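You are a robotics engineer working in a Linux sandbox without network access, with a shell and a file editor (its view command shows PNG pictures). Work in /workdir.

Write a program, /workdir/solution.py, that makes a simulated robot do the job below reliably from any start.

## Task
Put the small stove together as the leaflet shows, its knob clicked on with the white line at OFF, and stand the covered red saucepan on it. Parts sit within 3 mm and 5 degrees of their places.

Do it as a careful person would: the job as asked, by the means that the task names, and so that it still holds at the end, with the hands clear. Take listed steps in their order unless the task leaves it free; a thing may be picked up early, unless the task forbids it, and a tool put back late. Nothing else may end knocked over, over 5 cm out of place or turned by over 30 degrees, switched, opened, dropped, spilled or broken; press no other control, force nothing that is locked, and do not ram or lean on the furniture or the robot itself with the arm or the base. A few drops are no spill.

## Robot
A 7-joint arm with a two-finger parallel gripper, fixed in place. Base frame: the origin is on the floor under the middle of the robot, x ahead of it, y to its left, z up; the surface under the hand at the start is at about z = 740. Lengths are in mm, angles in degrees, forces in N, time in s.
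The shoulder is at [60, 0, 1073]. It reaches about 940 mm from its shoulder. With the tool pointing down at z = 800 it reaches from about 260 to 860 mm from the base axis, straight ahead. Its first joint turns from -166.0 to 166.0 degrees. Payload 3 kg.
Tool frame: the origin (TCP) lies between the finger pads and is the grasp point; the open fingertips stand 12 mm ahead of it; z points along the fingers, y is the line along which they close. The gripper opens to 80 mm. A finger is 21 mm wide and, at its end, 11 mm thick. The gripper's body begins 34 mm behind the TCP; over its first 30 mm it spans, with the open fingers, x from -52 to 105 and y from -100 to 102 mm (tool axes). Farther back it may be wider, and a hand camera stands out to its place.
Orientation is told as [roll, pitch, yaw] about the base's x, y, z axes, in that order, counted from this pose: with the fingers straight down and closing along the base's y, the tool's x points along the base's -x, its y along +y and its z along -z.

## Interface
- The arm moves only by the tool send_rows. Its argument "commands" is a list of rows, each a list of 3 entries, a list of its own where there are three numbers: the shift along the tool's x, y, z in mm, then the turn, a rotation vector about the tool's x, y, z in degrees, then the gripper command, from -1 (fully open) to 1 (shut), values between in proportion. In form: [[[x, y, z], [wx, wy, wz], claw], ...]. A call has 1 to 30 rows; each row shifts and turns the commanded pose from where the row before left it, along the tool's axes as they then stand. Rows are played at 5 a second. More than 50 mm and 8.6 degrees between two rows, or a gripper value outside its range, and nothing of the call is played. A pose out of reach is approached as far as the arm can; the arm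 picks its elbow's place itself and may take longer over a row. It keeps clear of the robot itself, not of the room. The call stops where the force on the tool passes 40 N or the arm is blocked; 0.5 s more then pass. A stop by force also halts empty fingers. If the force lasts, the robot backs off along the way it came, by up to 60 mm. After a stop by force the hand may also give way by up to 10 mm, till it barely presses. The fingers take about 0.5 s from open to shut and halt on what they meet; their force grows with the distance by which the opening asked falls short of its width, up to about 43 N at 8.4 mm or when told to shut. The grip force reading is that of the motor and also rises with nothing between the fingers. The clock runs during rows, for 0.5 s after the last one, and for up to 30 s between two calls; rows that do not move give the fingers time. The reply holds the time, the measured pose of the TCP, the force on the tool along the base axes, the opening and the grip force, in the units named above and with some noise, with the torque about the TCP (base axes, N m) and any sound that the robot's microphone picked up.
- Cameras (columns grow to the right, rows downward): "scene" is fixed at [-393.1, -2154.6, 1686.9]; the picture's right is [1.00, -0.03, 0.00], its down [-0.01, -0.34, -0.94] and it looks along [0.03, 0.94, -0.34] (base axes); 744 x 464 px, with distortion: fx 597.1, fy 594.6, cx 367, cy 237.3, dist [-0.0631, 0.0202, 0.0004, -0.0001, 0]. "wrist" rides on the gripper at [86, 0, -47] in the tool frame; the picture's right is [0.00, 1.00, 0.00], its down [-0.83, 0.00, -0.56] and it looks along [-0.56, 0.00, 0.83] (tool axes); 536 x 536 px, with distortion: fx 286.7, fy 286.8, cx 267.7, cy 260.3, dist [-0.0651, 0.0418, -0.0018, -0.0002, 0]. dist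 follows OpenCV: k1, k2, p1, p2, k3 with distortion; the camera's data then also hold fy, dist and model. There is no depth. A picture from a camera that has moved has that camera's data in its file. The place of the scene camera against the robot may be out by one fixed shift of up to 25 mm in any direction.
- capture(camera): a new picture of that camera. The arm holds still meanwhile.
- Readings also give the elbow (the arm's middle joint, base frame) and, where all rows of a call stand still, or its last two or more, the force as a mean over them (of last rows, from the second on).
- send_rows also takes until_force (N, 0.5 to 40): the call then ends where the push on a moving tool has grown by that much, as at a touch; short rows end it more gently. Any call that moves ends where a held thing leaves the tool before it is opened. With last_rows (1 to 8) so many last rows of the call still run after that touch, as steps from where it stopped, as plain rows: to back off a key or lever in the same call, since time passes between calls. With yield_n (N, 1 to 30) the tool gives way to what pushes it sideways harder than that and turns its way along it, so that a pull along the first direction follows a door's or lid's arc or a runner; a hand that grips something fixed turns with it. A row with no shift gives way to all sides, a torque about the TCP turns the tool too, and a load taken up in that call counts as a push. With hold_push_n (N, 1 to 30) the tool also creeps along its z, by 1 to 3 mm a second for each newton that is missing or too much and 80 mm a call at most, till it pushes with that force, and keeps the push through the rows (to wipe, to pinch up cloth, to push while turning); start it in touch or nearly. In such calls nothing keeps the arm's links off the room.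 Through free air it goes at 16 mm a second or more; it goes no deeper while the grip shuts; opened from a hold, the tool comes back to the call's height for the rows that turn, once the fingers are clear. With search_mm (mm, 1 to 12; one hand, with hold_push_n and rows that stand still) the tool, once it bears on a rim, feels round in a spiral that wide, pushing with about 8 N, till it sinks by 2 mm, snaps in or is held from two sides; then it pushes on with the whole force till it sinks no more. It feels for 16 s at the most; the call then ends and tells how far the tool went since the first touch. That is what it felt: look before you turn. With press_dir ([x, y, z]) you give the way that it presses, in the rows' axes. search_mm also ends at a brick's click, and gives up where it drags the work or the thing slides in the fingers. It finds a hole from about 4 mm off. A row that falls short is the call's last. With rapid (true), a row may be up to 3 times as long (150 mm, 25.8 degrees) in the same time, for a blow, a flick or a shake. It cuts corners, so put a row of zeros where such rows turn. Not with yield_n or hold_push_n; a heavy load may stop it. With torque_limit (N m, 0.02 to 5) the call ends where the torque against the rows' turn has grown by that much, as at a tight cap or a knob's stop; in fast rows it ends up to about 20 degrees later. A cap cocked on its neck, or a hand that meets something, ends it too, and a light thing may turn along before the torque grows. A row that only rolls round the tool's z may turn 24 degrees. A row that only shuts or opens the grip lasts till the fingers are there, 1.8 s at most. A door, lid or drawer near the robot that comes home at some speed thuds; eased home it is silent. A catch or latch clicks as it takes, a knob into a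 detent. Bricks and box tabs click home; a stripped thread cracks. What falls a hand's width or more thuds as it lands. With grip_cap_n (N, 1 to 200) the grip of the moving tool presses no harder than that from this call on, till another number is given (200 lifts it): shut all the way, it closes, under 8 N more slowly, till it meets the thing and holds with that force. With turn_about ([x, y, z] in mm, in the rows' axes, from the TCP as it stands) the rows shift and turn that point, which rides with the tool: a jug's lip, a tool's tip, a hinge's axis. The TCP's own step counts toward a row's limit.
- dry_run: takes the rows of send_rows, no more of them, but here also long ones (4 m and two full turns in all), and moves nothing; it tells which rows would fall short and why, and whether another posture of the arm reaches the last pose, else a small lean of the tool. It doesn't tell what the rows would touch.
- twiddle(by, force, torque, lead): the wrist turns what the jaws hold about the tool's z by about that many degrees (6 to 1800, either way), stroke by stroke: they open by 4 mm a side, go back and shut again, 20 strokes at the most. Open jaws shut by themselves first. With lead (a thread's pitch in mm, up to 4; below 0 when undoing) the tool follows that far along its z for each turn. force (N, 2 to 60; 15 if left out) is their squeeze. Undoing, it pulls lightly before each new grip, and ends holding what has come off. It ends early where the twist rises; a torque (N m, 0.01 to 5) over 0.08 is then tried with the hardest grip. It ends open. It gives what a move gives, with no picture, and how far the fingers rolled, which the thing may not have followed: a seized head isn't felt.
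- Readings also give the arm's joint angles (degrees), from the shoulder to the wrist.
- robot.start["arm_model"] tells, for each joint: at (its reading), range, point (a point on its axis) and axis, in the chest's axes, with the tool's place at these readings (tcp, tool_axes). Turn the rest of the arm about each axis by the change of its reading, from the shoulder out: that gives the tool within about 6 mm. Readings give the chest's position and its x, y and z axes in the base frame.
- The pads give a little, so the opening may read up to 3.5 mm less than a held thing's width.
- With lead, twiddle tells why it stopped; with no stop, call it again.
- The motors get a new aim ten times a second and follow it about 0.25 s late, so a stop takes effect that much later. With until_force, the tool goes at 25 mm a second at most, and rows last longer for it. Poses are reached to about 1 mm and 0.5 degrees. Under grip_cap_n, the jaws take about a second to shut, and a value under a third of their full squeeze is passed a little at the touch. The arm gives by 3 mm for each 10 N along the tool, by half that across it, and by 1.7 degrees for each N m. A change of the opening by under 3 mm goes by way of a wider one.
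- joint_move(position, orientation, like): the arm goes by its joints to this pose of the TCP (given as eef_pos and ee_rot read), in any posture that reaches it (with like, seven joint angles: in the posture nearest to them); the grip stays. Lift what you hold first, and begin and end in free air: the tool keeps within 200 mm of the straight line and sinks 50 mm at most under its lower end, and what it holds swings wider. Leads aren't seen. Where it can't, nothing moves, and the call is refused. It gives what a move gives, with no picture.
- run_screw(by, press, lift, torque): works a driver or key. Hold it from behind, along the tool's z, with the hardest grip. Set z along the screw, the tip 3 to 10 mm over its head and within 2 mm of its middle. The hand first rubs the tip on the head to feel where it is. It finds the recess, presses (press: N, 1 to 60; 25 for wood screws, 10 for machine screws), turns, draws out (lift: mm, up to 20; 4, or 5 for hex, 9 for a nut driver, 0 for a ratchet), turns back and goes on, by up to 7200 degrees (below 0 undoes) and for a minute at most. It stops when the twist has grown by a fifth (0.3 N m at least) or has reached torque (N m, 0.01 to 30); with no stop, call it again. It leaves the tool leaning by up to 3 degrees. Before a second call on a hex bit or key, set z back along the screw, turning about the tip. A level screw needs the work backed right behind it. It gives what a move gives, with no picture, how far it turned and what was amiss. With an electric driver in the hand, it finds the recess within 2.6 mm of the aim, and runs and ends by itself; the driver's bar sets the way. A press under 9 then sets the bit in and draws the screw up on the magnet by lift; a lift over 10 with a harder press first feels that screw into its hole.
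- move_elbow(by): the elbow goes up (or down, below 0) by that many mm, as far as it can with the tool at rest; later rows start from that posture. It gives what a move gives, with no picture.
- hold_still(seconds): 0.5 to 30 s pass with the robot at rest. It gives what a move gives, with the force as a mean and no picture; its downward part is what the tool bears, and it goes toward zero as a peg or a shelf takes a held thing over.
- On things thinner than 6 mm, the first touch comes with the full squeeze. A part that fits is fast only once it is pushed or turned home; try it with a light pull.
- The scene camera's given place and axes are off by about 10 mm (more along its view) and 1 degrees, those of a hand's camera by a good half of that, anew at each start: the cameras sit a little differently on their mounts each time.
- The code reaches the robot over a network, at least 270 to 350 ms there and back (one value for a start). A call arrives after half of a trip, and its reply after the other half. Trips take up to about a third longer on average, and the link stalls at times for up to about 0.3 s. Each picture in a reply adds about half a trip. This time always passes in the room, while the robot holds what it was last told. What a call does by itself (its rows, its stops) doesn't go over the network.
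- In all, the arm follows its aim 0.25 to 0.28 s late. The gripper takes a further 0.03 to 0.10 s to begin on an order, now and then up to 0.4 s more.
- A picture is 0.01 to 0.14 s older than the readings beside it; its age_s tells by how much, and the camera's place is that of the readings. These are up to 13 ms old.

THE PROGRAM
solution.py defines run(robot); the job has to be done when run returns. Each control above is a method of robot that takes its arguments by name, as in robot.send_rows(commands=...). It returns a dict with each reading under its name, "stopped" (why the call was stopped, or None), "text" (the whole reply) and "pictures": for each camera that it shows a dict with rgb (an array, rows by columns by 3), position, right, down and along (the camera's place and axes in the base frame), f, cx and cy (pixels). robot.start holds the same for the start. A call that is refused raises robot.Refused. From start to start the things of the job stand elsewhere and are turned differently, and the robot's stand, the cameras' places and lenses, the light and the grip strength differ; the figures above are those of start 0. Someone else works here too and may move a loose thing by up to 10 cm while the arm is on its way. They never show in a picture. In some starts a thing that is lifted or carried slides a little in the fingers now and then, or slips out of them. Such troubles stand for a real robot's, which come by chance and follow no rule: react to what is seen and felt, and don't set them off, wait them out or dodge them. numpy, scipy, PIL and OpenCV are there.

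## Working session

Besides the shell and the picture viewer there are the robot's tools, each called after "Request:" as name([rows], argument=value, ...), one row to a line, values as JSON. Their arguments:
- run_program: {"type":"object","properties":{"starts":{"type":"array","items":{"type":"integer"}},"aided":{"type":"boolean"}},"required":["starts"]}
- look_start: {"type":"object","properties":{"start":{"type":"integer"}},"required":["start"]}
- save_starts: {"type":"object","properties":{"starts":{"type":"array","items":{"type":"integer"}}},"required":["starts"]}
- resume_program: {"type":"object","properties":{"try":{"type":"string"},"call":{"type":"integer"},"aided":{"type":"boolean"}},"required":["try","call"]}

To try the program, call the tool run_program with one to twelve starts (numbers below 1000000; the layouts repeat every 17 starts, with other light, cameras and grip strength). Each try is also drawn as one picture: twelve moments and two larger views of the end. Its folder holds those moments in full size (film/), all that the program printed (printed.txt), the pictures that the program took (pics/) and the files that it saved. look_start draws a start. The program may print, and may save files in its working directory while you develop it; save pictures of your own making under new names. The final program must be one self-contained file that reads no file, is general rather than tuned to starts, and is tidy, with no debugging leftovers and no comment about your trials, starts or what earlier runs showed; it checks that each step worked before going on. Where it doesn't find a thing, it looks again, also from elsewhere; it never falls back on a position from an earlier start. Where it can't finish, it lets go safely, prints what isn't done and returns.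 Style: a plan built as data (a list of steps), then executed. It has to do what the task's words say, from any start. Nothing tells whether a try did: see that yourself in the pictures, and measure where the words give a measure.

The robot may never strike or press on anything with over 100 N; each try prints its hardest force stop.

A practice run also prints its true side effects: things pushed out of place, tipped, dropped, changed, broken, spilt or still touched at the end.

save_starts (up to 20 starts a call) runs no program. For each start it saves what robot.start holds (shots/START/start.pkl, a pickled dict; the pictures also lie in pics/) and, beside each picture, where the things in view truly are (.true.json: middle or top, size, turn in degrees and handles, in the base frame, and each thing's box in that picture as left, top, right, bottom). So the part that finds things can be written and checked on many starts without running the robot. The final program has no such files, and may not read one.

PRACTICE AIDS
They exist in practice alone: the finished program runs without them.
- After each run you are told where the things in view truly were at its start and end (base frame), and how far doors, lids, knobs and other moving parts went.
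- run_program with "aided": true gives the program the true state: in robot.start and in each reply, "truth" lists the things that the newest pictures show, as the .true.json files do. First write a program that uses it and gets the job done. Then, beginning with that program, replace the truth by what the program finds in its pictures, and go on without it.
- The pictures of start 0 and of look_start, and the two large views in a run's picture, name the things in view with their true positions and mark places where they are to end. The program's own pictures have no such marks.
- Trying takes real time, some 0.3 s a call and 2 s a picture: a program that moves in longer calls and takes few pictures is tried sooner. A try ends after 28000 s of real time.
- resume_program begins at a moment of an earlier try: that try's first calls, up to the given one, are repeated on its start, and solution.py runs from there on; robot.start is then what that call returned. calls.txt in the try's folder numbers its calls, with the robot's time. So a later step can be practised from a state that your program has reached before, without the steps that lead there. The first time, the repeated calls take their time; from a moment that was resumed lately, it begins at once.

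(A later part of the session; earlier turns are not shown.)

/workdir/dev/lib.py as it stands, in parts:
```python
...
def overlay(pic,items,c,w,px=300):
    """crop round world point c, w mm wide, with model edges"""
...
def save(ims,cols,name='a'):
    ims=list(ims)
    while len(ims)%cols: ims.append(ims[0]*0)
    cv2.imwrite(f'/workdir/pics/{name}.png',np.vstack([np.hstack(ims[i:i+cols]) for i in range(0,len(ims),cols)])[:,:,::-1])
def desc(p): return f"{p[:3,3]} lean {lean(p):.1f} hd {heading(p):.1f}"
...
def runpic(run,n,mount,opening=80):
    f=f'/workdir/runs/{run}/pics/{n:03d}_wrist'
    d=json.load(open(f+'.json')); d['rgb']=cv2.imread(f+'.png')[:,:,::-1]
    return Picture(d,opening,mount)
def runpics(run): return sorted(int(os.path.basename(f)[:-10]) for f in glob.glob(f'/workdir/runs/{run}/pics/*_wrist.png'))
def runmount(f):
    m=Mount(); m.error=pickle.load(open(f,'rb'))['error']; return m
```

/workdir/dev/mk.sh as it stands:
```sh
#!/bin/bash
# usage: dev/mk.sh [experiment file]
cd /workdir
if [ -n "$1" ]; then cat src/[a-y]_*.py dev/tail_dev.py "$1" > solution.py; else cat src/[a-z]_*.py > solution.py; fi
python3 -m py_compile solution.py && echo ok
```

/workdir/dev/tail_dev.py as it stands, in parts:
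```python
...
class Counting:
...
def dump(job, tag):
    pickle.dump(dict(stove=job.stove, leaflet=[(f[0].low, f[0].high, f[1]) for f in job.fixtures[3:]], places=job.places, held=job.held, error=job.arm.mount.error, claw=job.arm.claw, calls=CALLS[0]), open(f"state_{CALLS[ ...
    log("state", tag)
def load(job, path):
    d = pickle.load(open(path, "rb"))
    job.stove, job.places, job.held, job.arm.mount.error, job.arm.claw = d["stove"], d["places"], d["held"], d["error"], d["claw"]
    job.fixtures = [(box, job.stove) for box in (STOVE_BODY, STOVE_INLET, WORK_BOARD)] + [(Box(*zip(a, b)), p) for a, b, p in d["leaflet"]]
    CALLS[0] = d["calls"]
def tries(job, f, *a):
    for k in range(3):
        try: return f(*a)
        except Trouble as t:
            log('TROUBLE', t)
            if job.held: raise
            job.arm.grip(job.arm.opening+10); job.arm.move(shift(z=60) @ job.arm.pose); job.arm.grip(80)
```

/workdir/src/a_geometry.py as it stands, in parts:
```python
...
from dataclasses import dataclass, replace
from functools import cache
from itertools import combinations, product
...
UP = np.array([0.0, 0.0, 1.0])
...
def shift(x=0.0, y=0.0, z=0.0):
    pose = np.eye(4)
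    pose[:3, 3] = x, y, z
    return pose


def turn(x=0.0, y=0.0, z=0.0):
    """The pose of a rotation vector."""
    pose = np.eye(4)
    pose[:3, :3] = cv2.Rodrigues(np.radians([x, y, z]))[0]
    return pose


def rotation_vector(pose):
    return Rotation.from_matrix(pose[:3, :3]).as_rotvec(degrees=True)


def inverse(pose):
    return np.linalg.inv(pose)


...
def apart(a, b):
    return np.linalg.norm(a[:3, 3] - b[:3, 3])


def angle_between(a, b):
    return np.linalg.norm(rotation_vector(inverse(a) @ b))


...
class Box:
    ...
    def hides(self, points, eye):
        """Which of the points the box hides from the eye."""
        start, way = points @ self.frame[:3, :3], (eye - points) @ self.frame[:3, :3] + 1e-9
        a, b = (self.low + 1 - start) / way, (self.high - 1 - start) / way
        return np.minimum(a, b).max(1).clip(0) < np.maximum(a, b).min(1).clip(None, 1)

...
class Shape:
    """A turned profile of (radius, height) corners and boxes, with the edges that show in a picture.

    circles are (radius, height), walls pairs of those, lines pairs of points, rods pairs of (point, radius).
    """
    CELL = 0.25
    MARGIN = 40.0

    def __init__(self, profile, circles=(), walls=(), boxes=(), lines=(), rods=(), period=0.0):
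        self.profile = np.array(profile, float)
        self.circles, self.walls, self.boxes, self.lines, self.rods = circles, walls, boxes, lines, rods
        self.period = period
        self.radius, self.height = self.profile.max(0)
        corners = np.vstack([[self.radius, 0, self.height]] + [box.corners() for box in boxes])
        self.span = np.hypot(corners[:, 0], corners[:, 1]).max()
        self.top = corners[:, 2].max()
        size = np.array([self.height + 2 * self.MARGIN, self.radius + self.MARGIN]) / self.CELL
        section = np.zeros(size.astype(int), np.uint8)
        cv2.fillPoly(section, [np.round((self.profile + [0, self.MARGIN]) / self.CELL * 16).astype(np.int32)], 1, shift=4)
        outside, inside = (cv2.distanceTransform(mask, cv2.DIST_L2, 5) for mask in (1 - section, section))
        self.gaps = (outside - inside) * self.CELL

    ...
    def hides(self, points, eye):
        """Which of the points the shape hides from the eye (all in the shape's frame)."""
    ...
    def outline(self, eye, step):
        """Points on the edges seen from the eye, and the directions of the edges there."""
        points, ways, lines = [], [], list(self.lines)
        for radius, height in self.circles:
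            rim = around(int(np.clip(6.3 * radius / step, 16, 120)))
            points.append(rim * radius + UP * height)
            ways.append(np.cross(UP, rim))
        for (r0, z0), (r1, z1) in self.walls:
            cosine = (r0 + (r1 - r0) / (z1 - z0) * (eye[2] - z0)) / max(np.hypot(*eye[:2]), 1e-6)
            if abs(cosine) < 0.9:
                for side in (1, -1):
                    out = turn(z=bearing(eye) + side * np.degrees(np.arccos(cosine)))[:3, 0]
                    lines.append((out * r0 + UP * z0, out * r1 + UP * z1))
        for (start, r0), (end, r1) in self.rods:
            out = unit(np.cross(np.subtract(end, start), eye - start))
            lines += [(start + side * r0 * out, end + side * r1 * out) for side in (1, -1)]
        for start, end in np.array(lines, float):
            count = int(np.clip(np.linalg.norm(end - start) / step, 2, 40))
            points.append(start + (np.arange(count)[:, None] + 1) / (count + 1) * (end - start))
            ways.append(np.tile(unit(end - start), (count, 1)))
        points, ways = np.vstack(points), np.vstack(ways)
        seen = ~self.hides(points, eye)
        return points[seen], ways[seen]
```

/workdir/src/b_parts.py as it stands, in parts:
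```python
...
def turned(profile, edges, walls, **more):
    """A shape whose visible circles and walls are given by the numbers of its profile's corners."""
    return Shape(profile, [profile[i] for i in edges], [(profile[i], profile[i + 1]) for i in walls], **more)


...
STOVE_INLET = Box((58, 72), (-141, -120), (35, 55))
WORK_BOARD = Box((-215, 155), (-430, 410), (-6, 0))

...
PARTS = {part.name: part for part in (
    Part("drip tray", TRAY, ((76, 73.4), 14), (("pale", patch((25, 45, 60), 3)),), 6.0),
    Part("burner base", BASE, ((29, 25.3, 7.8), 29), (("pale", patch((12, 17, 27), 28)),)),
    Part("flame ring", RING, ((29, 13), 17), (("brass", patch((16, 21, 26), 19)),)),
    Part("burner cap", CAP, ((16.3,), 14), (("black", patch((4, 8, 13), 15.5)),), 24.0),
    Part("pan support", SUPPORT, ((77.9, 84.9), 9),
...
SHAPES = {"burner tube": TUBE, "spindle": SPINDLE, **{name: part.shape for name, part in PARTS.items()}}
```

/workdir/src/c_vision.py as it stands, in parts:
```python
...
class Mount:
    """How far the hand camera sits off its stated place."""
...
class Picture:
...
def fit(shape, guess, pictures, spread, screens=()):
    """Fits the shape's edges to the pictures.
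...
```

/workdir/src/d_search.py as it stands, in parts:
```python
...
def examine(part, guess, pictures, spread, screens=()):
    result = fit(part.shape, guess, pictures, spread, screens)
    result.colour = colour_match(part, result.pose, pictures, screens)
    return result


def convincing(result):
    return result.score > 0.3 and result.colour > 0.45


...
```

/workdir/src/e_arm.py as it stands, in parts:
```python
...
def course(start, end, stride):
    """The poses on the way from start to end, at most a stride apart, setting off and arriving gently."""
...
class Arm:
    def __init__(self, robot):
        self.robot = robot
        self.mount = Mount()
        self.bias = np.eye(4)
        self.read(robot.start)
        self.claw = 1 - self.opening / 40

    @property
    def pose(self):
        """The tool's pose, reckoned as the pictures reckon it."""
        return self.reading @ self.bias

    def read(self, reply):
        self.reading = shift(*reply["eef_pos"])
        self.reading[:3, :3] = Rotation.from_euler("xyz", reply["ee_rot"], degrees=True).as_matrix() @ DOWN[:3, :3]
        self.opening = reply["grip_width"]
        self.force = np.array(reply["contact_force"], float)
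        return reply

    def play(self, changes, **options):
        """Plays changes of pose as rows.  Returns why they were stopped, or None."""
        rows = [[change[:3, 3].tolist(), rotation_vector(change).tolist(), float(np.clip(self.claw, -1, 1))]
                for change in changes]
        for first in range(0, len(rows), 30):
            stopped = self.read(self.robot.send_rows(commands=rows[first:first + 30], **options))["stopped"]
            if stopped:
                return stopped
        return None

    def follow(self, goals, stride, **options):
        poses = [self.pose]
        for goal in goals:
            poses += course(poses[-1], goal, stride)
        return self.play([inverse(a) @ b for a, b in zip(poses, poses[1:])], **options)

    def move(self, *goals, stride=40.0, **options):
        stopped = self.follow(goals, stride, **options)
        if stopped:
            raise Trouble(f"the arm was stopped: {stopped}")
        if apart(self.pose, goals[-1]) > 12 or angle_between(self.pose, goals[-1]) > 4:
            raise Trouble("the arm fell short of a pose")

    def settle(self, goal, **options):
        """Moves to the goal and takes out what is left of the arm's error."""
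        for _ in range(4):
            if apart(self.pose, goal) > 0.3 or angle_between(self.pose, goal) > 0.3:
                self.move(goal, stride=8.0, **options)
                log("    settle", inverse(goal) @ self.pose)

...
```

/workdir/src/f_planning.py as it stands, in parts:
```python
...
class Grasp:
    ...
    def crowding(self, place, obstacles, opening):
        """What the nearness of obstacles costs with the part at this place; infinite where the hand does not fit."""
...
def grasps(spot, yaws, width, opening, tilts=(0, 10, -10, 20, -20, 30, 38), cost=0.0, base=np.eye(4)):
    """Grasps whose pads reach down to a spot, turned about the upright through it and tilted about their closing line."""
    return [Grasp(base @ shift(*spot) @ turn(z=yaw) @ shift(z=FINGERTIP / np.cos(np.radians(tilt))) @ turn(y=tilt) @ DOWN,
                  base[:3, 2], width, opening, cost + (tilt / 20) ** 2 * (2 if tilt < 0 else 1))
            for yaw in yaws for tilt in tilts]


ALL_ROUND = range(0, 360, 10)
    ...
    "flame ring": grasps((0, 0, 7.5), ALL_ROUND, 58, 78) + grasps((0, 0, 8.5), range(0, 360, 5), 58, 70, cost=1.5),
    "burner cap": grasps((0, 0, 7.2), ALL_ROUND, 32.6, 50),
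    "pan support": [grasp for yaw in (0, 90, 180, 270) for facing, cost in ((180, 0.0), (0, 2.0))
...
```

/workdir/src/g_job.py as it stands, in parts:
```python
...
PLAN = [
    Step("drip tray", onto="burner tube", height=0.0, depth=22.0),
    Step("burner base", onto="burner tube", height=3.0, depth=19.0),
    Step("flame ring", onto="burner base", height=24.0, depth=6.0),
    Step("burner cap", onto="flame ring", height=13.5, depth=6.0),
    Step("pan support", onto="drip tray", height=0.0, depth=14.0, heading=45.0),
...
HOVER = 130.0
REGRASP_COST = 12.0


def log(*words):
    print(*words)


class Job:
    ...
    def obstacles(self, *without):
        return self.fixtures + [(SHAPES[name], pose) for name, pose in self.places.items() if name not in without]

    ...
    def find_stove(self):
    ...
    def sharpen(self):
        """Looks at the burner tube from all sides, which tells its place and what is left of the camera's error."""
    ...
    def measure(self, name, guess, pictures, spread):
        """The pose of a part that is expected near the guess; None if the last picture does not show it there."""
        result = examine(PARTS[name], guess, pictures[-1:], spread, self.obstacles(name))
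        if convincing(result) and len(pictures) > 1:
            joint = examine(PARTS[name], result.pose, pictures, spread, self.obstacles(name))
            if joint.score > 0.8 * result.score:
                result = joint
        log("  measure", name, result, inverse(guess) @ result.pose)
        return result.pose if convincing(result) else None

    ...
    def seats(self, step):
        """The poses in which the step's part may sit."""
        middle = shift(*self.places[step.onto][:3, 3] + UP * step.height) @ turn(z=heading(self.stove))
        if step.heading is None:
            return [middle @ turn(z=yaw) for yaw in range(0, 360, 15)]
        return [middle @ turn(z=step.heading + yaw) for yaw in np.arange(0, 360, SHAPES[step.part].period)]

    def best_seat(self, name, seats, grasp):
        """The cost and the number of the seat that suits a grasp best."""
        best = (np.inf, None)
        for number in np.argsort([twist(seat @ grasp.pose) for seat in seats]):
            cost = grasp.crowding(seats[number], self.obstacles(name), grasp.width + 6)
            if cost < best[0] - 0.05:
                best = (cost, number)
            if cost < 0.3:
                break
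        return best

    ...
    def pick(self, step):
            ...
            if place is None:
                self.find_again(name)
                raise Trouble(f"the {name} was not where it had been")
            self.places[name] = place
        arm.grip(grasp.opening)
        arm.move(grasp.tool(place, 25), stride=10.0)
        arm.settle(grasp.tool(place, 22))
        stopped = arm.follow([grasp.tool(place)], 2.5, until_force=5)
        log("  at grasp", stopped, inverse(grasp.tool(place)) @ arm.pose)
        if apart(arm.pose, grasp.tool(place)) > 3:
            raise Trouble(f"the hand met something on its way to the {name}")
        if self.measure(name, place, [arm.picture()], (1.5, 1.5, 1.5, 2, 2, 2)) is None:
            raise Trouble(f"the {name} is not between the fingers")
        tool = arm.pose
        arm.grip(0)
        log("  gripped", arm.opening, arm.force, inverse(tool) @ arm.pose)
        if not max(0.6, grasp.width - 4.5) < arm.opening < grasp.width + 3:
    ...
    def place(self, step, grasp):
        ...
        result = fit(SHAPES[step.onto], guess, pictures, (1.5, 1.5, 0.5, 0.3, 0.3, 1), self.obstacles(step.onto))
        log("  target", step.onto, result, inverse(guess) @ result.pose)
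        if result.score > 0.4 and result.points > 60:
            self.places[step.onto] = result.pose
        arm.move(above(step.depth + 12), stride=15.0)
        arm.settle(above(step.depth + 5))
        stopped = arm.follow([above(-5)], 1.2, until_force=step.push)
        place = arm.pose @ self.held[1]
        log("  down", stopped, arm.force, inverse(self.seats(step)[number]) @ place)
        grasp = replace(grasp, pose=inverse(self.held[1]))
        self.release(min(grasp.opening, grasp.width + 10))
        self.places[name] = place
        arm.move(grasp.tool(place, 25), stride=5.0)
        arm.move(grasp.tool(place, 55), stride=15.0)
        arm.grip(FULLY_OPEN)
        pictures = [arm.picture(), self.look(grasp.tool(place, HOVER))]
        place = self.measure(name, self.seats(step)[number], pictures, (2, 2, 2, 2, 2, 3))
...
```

View /workdir/pics/a.png

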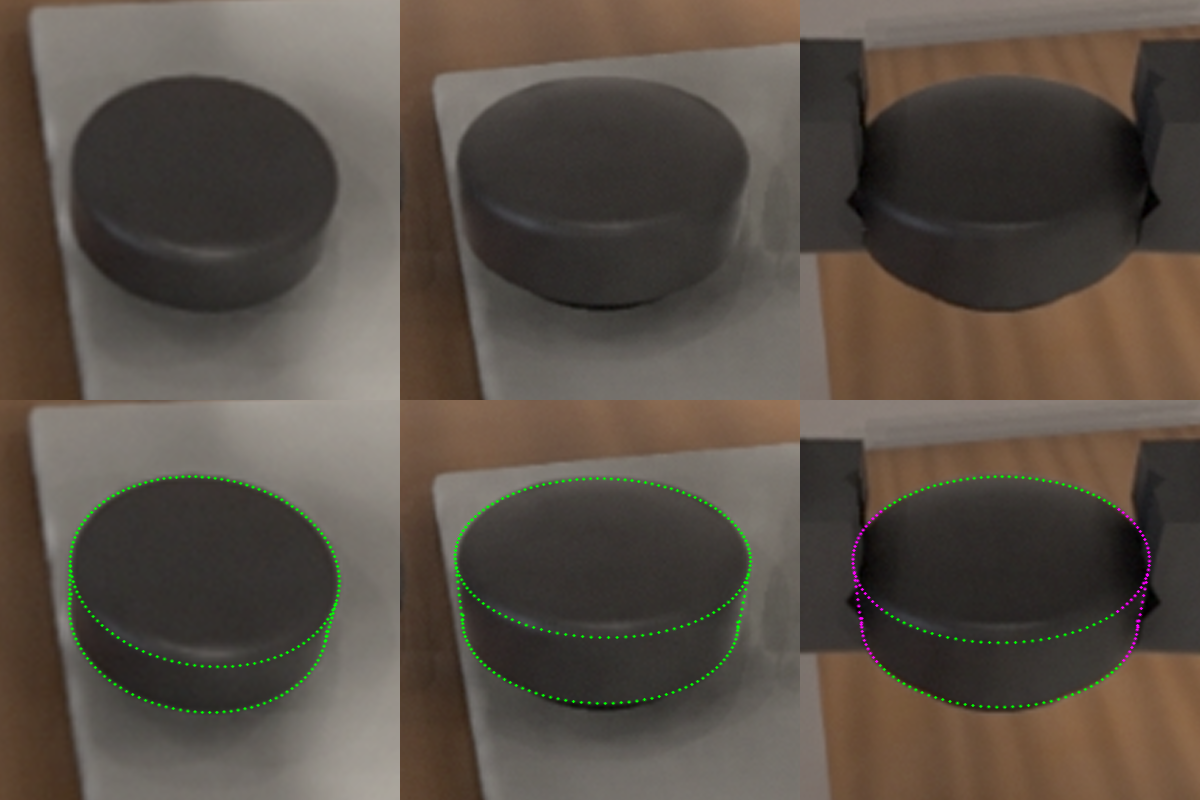

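```bash
cd /workdir; python3 - <<'E'
s=open('src/a_geometry.py').read()
s=s.replace("rods=(), period=0.0):","rods=(), period=0.0, rounded=False):")
s=s.replace("        self.period = period\n","        self.period, self.rounded = period, rounded\n")
s=s.replace('''        seen = ~self.hides(points, eye)
''','''        seen = ~self.hides(points, eye)
        if self.rounded:
            seen &= ~self.hides(points, 2 * points - eye)
''')
s=s.replace('''rods pairs of (point, radius).
''','''rods pairs of (point, radius).
    It looks the same after a turn by its period (0 if it is round).  A rounded shape shows its silhouette only.
''')
open('src/a_geometry.py','w').write(s)
E
sed -i 's/(-430, 410)/(-420, 420)/' src/b_parts.py
cat > dev/t7.py <<'E'
exec(open('/workdir/dev/lib.py').read())
run='012_start0'; m=runmount(f'/workdir/runs/{run}/state_174.pkl'); N=runpics(run)
A=[runpic(run,n,m,o) for n,o in zip(N[-4:-1],(80,80,50))]
m2=Mount(); m2.error=pickle.load(open('runs/009_start13/mount.pkl','rb'))[0]
Cl,T=pickle.load(open('runs/009_start13/close.pkl','rb')); B=[Picture(p,80,m2) for p in Cl if p['name']=='cap']
gA=shift(314.2,431.6,745.5); gB=shift(*T['burner cap']['centre'][:2],740)
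def mk(x): return turned([(0,0),(x[5],0),(x[5],x[1]),(x[0],x[1]),(x[0],x[2]),(x[3],x[4]),(0,16)],(1,3,4,5),(1,3),rounded=True)
x=np.array([16.2,6.2,13.6,14.8,15.2,12])
def ev(x):
    S=mk(x); R=[fit(S,g,P,(.7,.7,.7,0,0,0)) for g,P in ((gA,A),(gB,B))]; return R
R=ev(x); gA,gB=[r.pose for r in R]; best=sum(r.score for r in R)
for it in range(2):
  for i in range(6):
    for d in (.3,-.3):
        for k in range(5):
            y=x.copy(); y[i]+=d*(1 if it==0 else .5); R=ev(y); sc=sum(r.score for r in R)
            if sc>best+.002: best,x=sc,y
            else: break
  print(x,best,[desc(r.pose) for r in ev(x)])
S=mk(x); R=ev(x); ims=[]
for r,P in zip(R,(A,B)):
    for p in P:
        q=fit(S,r.pose,[p],(2,2,2,6,6,0)); print(round(q.score,2),q.points,(inverse(r.pose)@q.pose)[:3,3],rotation_vector(q.pose)); ims.append(overlay(p,[(S,r.pose)],r.pose[:3,3]+UP*8,50,300))
save(ims,3)
E
python3 dev/t7.py
```

```text
[16.2  5.3 13.9 14.8 15.2 10.8] 1.4398493702835067 ['[314.29 432.   745.36] lean 0.0 hd -0.0', '[414.32 478.74 740.22] lean 0.0 hd 0.0']
[16.2   5.45 13.9  14.8  15.2  10.65] 1.4515546275443167 ['[314.27 431.9  745.4 ] lean 0.0 hd -0.0', '[414.32 478.71 740.2 ] lean 0.0 hd -0.0']
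0.96 55 [ 0.36  0.25 -0.29] [-0.76  0.15 -0.  ]
0.93 95 [ 0.16  0.2  -0.16] [ 0.63 -0.05  0.  ]
0.81 119 [-0.1  -0.1   0.04] [-0.26 -0.12 -0.  ]
0.75 65 [-0.05 -0.    0.23] [ 0.1   0.03 -0.  ]
0.6 92 [ 1.13  0.15 -1.12] [-0.37 -2.53  0.  ]
0.72 70 [ 0.08 -0.06 -0.11] [ 0.15  3.3  -0.  ]
```

View /workdir/pics/a.png

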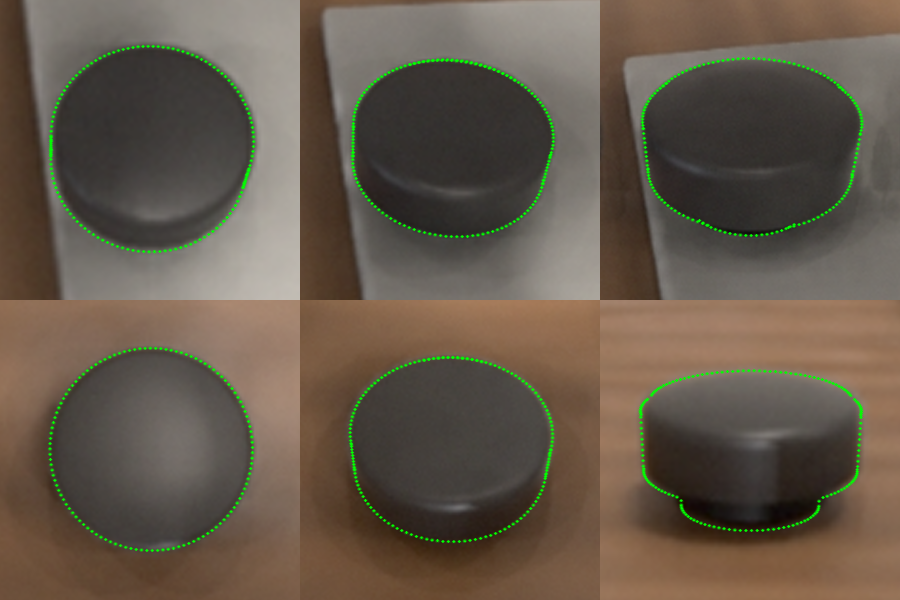

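```bash
cd /workdir; python3 - <<'E'
s=open('src/b_parts.py').read()
a=s.index("CAP = "); b=s.index("\n",a)
s=s[:a]+'''CAP = turned([(0, 0), (10.7, 0), (10.7, 5.4), (16.2, 5.4), (16.2, 13.9), (14.8, 15.2), (0, 16)], (1, 3, 4, 5), (1, 3),
             rounded=True)'''+s[b:]
open('src/b_parts.py','w').write(s)

s=open('src/e_arm.py').read()
s=s.replace('''        self.read(robot.start)
        self.claw''','''        self.read(robot.start)
        self.aim = self.reading
        self.claw''')
a=s.index("    def play(self"); b=s.index("    def move(self")
s=s[:a]+'''    def play(self, changes, **options):
        """Plays changes of pose as rows.  Returns why they were stopped, or None.

        The arm comes to rest a little off its aim, so the aim is reckoned from both the rows and the readings.
        """
        claw = float(np.clip(self.claw, -1, 1))
        for first in range(0, len(changes), 30):
            some = changes[first:first + 30]
            rows = [[change[:3, 3].tolist(), rotation_vector(change).tolist(), claw] for change in some]
            stopped = self.read(self.robot.send_rows(commands=rows, **options))["stopped"]
            self.aim = reduce(np.matmul, some, self.aim)
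            miss = inverse(self.aim) @ self.reading
            share = 1.0 if stopped or apart(self.aim, self.reading) > 5 else 0.35
            self.aim = self.aim @ shift(*share * miss[:3, 3]) @ turn(*share * rotation_vector(miss))
            if stopped:
                return stopped
        return None

    def follow(self, goals, stride, **options):
        poses = [self.aim @ self.bias]
        for goal in goals:
            poses += course(poses[-1], goal, stride)
        return self.play([self.bias @ inverse(a) @ b @ inverse(self.bias) for a, b in zip(poses, poses[1:])], **options)

'''+s[b:]
s=s.replace('''        for _ in range(4):
            if apart(self.pose, goal) > 0.3 or angle_between(self.pose, goal) > 0.3:''','''        for _ in range(3):
            if apart(self.pose, goal) > 0.7 or angle_between(self.pose, goal) > 0.7:''')
open('src/e_arm.py','w').write(s)

s=open('src/g_job.py').read()
s=s.replace('''        result = examine(PARTS[name], guess, pictures[-1:], spread, self.obstacles(name))
        if convincing(result) and len(pictures) > 1:
            joint = examine(PARTS[name], result.pose, pictures, spread, self.obstacles(name))
''','''        result = fit(SHAPES[name], guess, pictures[-1:], spread, self.obstacles(name))
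        if result.score > CLOSE_MATCH and len(pictures) > 1:
            joint = fit(SHAPES[name], result.pose, pictures, spread, self.obstacles(name))
''').replace("return result.pose if convincing(result) else None","return result.pose if result.score > CLOSE_MATCH else None")
s=s.replace("REGRASP_COST = 12.0\n","REGRASP_COST = 12.0\nCLOSE_MATCH = 0.4\n")
s=s.replace('height=3.0, depth=19.0','height=4.0, depth=18.0').replace('height=13.5, depth=6.0','height=14.0, depth=6.0')
s=s.replace('''log("  down", stopped, arm.force''','''log("  down", stopped and stopped[:18], arm.force''').replace('''log("  at grasp", stopped,''','''log("  at grasp", stopped and stopped[:18],''')
open('src/g_job.py','w').write(s)
s=open('src/f_planning.py').read()
s=s.replace("grasps((0, 0, 7.2), ALL_ROUND, 32.6, 50)","grasps((0, 0, 7.5), ALL_ROUND, 32.4, 50)")
open('src/f_planning.py','w').write(s)
E
sed -i 's/^from functools import cache/from functools import cache, reduce/' src/a_geometry.py
cat > dev/x1.py <<'E'
def run(robot):
    job = Job(Counting(robot)); load(job,'/workdir/runs/012_start0/state_174.pkl'); a=job.arm
    for step in PLAN[3:]:
        g=tries(job,job.pick,step); log('weight',a.robot.hold_still(seconds=1.5)['mean force'],a.opening)
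        job.place(step,g); dump(job,step.part)
E
dev/mk.sh dev/x1.py
cat > dev/show.sh <<'E'
#!/bin/bash
grep -v settle /workdir/runs/$1*/printed.txt | cut -c1-170
E
chmod +x dev/show.sh
```

```text
ok
```

Request:
resume_program(try="012_start0", call=174, aided=true)

```text
start 0: the program crashed; ended at 434 s after 45 calls; force stops 3, the hardest at 44 N; side effects: ts cap is still touched; picture: runs/014_start0/film.png
truly, at the start (base frame, mm): small steel stove middle [492.0, 57.0, 794.0], turned -89.0 degrees; drip tray middle [404.0, 294.0, 753.0], turned 91.0 degrees; burner base middle [577.0, -337.0, 761.0], turned -137.0 degrees; brass flame ring middle [666.0, -14.0, 756.0], turned -180.0 degrees; burner cap middle [314.0, 432.0, 754.0], turned 64.0 degrees; small pan support middle [617.0, 427.0, 778.0], turned 127.0 degrees; red saucepan middle [398.0, -276.0, 787.0], turned -84.0 degrees; red saucepan lid middle [580.0, -154.0, 764.0], turned 91.0 degrees; stove knob middle [662.0, 144.0, 760.0], turned 139.0 degrees; white work board middle [487.0, 67.0, 743.0], turned -89.0 degrees
truly, at the end (base frame, mm): small steel stove middle [514.0, -14.0, 794.0], turned -88.0 degrees; drip tray middle [452.0, 277.0, 753.0], turned 93.0 degrees; burner base middle [601.0, -403.0, 761.0], turned -136.0 degrees; brass flame ring middle [687.0, -80.0, 756.0], turned -179.0 degrees; burner cap middle [331.0, 363.0, 887.0], turned 64.0 degrees; small pan support middle [634.0, 361.0, 778.0], turned 128.0 degrees; red saucepan middle [422.0, -344.0, 787.0], turned -83.0 degrees; red saucepan lid middle [606.0, -259.0, 764.0], turned 92.0 degrees; white work board middle [507.0, 0.0, 743.0], turned -89.0 degrees
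#174 grasp burner cap 2.59 (313.1 430.8 764.5|-0.4 -6.8 50.0)
#177   measure burner cap [s0.09 c0.00 n55] (-0.7 -2.0 -0.1|0.0 0.0 -0.0)
#200 found burner cap [s0.87 c0.93 n112]
#200 TROUBLE the burner cap was not where it had been
#203 grasp burner cap 2.63 (330.5 362.9 766.2|-3.5 -1.5 20.0)
#206   measure burner cap [s0.86 c0.00 n53] (-0.2 0.2 -0.8|0.1 1.0 0.0)
#208   measure burner cap [s0.91 c0.00 n133] (0.1 0.6 -0.7|2.9 1.1 -0.0)
#211     settle (0.0 -0.5 0.7|-0.1 0.1 -0.0)
#212     settle (0.1 0.3 -0.1|-0.1 0.1 -0.0)
#213   at grasp None (-0.1 0.6 0.2|0.1 -0.3 0.1)
#214   measure burner cap [s0.88 c0.00 n118] (-0.1 0.1 0.3|-0.0 0.0 0.0)
#215   gripped 30.7 [-0.3 0.9 -0.2] (0.2 0.1 -0.0|-0.0 -0.0 -0.1)
#218   measure burner cap [s0.87 c0.00 n71] (-0.6 1.1 0.8|1.4 1.3 -0.0)
#219 weight [0.06, -0.16, -0.33] 30.7
Traceback (most recent call last):
  File "solution.py", line 1229, in run
    job.place(step,g); dump(job,step.part)
    ~~~~~~~~~^^^^^^^^
  File "solution.py", line 1157, in place
    raise Trouble(f"the {name} cannot be put on as it is held")
<run_path>.Trouble: the burner cap cannot be put on as it is held
```

```bash
cd /workdir; wc -l runs/01[124]_start0/calls.txt; sed -n '34,44p;170,178p' runs/012_start0/calls.txt | tr '\n' ';'; echo; sed -n '34,44p;170,178p' runs/014_start0/calls.txt | tr '\n' ';'; grep -v "send_rows$\|capture$" runs/014_start0/calls.txt | head -20
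```

```text
  103 runs/011_start0/calls.txt
  193 runs/012_start0/calls.txt
  219 runs/014_start0/calls.txt
  515 total
34 68.2 s capture;35 72.6 s send_rows;36 73.0 s capture;37 75.9 s send_rows;38 81.3 s send_rows;39 81.6 s capture;40 84.1 s send_rows;41 84.5 s capture;42 92.0 s send_rows;43 94.1 s send_rows;44 94.5 s capture;170 319.9 s send_rows;171 321.2 s send_rows;172 321.6 s capture;173 323.7 s send_rows;174 324.1 s capture;175 327.5 s hold_still;176 340.4 s send_rows;177 346.3 s send_rows;178 346.6 s capture;
34 68.2 s capture;35 72.6 s send_rows;36 73.0 s capture;37 75.9 s send_rows;38 81.1 s send_rows;39 81.3 s capture;40 83.7 s send_rows;41 84.1 s capture;42 91.7 s send_rows;43 93.5 s send_rows;44 94.0 s capture;170 308.5 s send_rows;171 309.6 s send_rows;172 309.9 s capture;173 312.1 s send_rows;174 312.4 s capture;175 324.7 s send_rows;176 329.8 s send_rows;177 330.2 s capture;178 334.0 s send_rows;69 137.6 s hold_still
87 166.2 s hold_still
121 217.9 s hold_still
139 253.5 s hold_still
157 286.2 s hold_still
219 433.4 s hold_still
```

View /workdir/runs/014_start0/film.png

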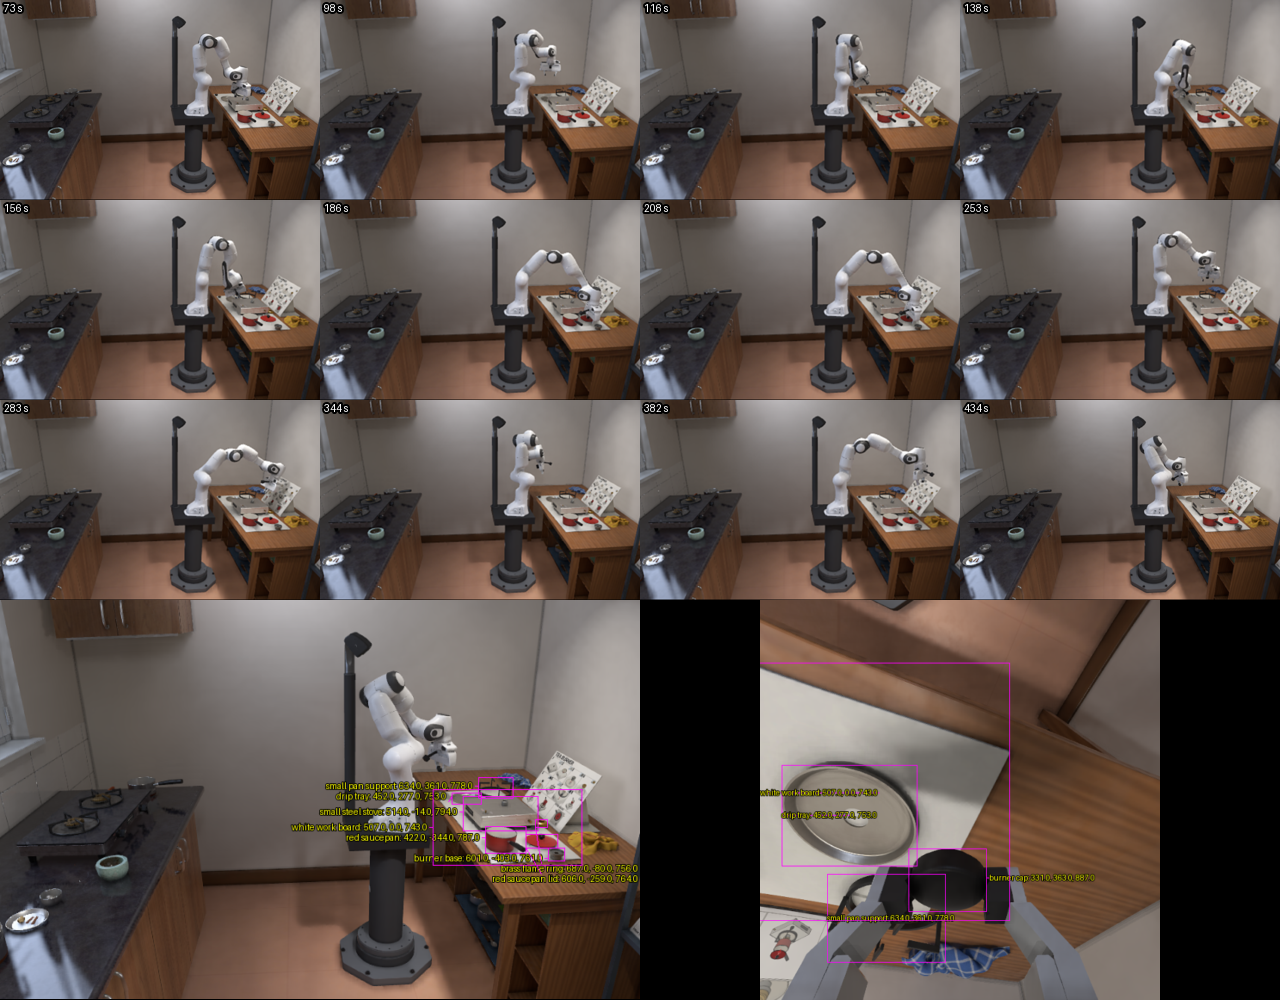

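```bash
cd /workdir; python3 - <<'E'
s=open('src/g_job.py').read()
s=s.replace("cost = grasp.crowding(seats[number], self","cost = grasp.crowding(shift(z=2) @ seats[number], self")
open('src/g_job.py','w').write(s)
E
cat > dev/x1.py <<'E'
def run(robot):
    job = Job(Counting(robot)); a=job.arm; job.find_stove(); job.sharpen()
    for step in PLAN:
        g=tries(job,job.pick,step); log('weight',a.robot.hold_still(seconds=1.5)['mean force'],a.opening)
        job.place(step,g); dump(job,step.part)
E
dev/mk.sh dev/x1.py
```

```text
ok
```

Request:
run_program(starts=[0], aided=true)

```text
start 0: the program crashed; ended at 440 s after 208 calls; force stops 0; side effects: ts knob is still touched; picture: runs/015_start0/film.png
truly, at the start (base frame, mm): small steel stove middle [492.0, 57.0, 794.0], turned -89.0 degrees; drip tray middle [404.0, 294.0, 753.0], turned 91.0 degrees; burner base middle [577.0, -337.0, 761.0], turned -137.0 degrees; brass flame ring middle [666.0, -14.0, 756.0], turned -180.0 degrees; burner cap middle [314.0, 432.0, 754.0], turned 64.0 degrees; small pan support middle [617.0, 427.0, 778.0], turned 127.0 degrees; red saucepan middle [398.0, -276.0, 787.0], turned -84.0 degrees; red saucepan lid middle [580.0, -154.0, 764.0], turned 91.0 degrees; stove knob middle [662.0, 144.0, 760.0], turned 139.0 degrees; white work board middle [487.0, 67.0, 743.0], turned -89.0 degrees
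truly, at the end (base frame, mm): small steel stove middle [492.0, 57.0, 794.0], turned -89.0 degrees; drip tray middle [517.0, 66.0, 828.0], turned -27.0 degrees; burner base middle [518.0, 67.0, 840.0], turned -91.0 degrees; brass flame ring middle [519.0, 67.0, 859.0], turned -179.0 degrees; burner cap middle [519.0, 66.0, 871.0], turned 49.0 degrees; small pan support middle [518.0, 67.0, 853.0], turned 91.0 degrees; red saucepan middle [398.0, -276.0, 787.0], turned -84.0 degrees; red saucepan lid middle [580.0, -154.0, 764.0], turned 91.0 degrees; stove knob middle [365.0, 31.0, 959.0], turned -93.0 degrees; white work board middle [487.0, 67.0, 743.0], turned -89.0 degrees
1   measure pan support [s0.66 c0.00 n743] (0.5 -0.1 0.3|-0.2 -0.1 -0.1)
#163   measure pan support [s0.66 c0.00 n1593] (0.0 -0.0 0.0|0.0 -0.1 0.0)
#166     settle (0.1 0.2 0.5|0.3 0.0 -0.1)
#167   at grasp None (0.5 0.5 -0.4|0.4 0.0 -0.1)
#168   measure pan support [s0.61 c0.00 n825] (-0.2 0.2 0.2|0.1 0.1 -0.0)
#169   gripped 4.6 [-0.2 0.1 -0.6] (0.0 0.2 -0.0|-0.1 0.0 0.0)
#172   measure pan support [s0.65 c0.00 n735] (-0.2 0.7 0.2|-0.1 0.0 0.1)
#173 weight [-0.16, 0.0, -2.69] 4.6
#175   measure pan support [s0.63 c0.00 n736] (0.0 -0.1 -0.1|-0.1 -0.0 -0.0)
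#177   measure pan support [s0.65 c0.00 n736] (0.0 -0.1 -0.0|-0.1 -0.0 0.0)
#177   target drip tray [s0.48 c0.00 n612] (-0.1 0.2 0.0|-0.0 0.3 -0.0)
#179     settle (0.0 -0.8 0.7|0.1 -0.1 0.1)
#180     settle (0.0 -0.8 0.6|0.1 -0.1 0.1)
#181     settle (0.2 0.7 -0.4|0.1 -0.1 0.1)
#182   down stopped in row 21: [-0.1 0.1 -2.7] (-0.3 0.1 -0.1|-0.1 -0.1 -0.1)
#189   measure pan support [s0.72 c0.00 n1464] (0.2 -0.2 -0.2|-0.0 -0.2 -0.1)
#189 state pan support
#189 grasp knob 12.88 (661.8 143.5 763.4|-0.4 29.3 0.8)
#192   measure knob [s0.75 c0.00 n121] (0.1 0.8 0.2|0.5 -0.1 -0.4)
#194   measure knob [s0.70 c0.00 n297] (-0.1 -0.1 -0.0|-0.7 0.1 -0.2)
#197     settle (-0.0 -0.7 0.7|-0.0 -0.1 0.0)
#198     settle (0.1 -0.6 0.5|-0.0 -0.1 0.0)
#199     settle (0.1 -0.6 0.6|-0.0 -0.1 0.0)
#200   at grasp None (0.6 -0.4 0.6|-0.0 -0.1 0.0)
#201   measure knob [s0.61 c0.00 n238] (0.0 -0.2 -0.9|-1.7 -0.8 -0.5)
#202   gripped 30.4 [0.0 -0.1 -0.6] (0.0 -0.0 -0.1|-0.0 -0.0 -0.0)
#205   measure knob [s0.61 c0.00 n158] (0.1 -0.3 -0.0|-1.3 0.7 -0.5)
#206 weight [-0.05, 0.05, -0.22] 30.4
Traceback (most recent call last):
  File "solution.py", line 1229, in run
    job.place(step,g); dump(job,step.part)
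    ~~~~~~~~~^^^^^^^^
  File "solution.py", line 1165, in place
    self.travel(shift(*-aside * back) @ above(step.depth + height))
    ~~~~~~~~~~~^^^^^^^^^^^^^^^^^^^^^^^^^^^^^^^^^^^^^^^^^^^^^^^^^^^^
  File "solution.py", line 977, in travel
    return self.arm.move(*route, stride=30.0 if self.held else 45.0)
           ~~~~~~~~~~~~~^^^^^^^^^^^^^^^^^^^^^^^^^^^^^^^^^^^^^^^^^^^^
  File "solution.py", line 807, in move
    raise Trouble("the arm fell short of a pose")
<run_path>.Trouble: the arm fell short of a pose
```

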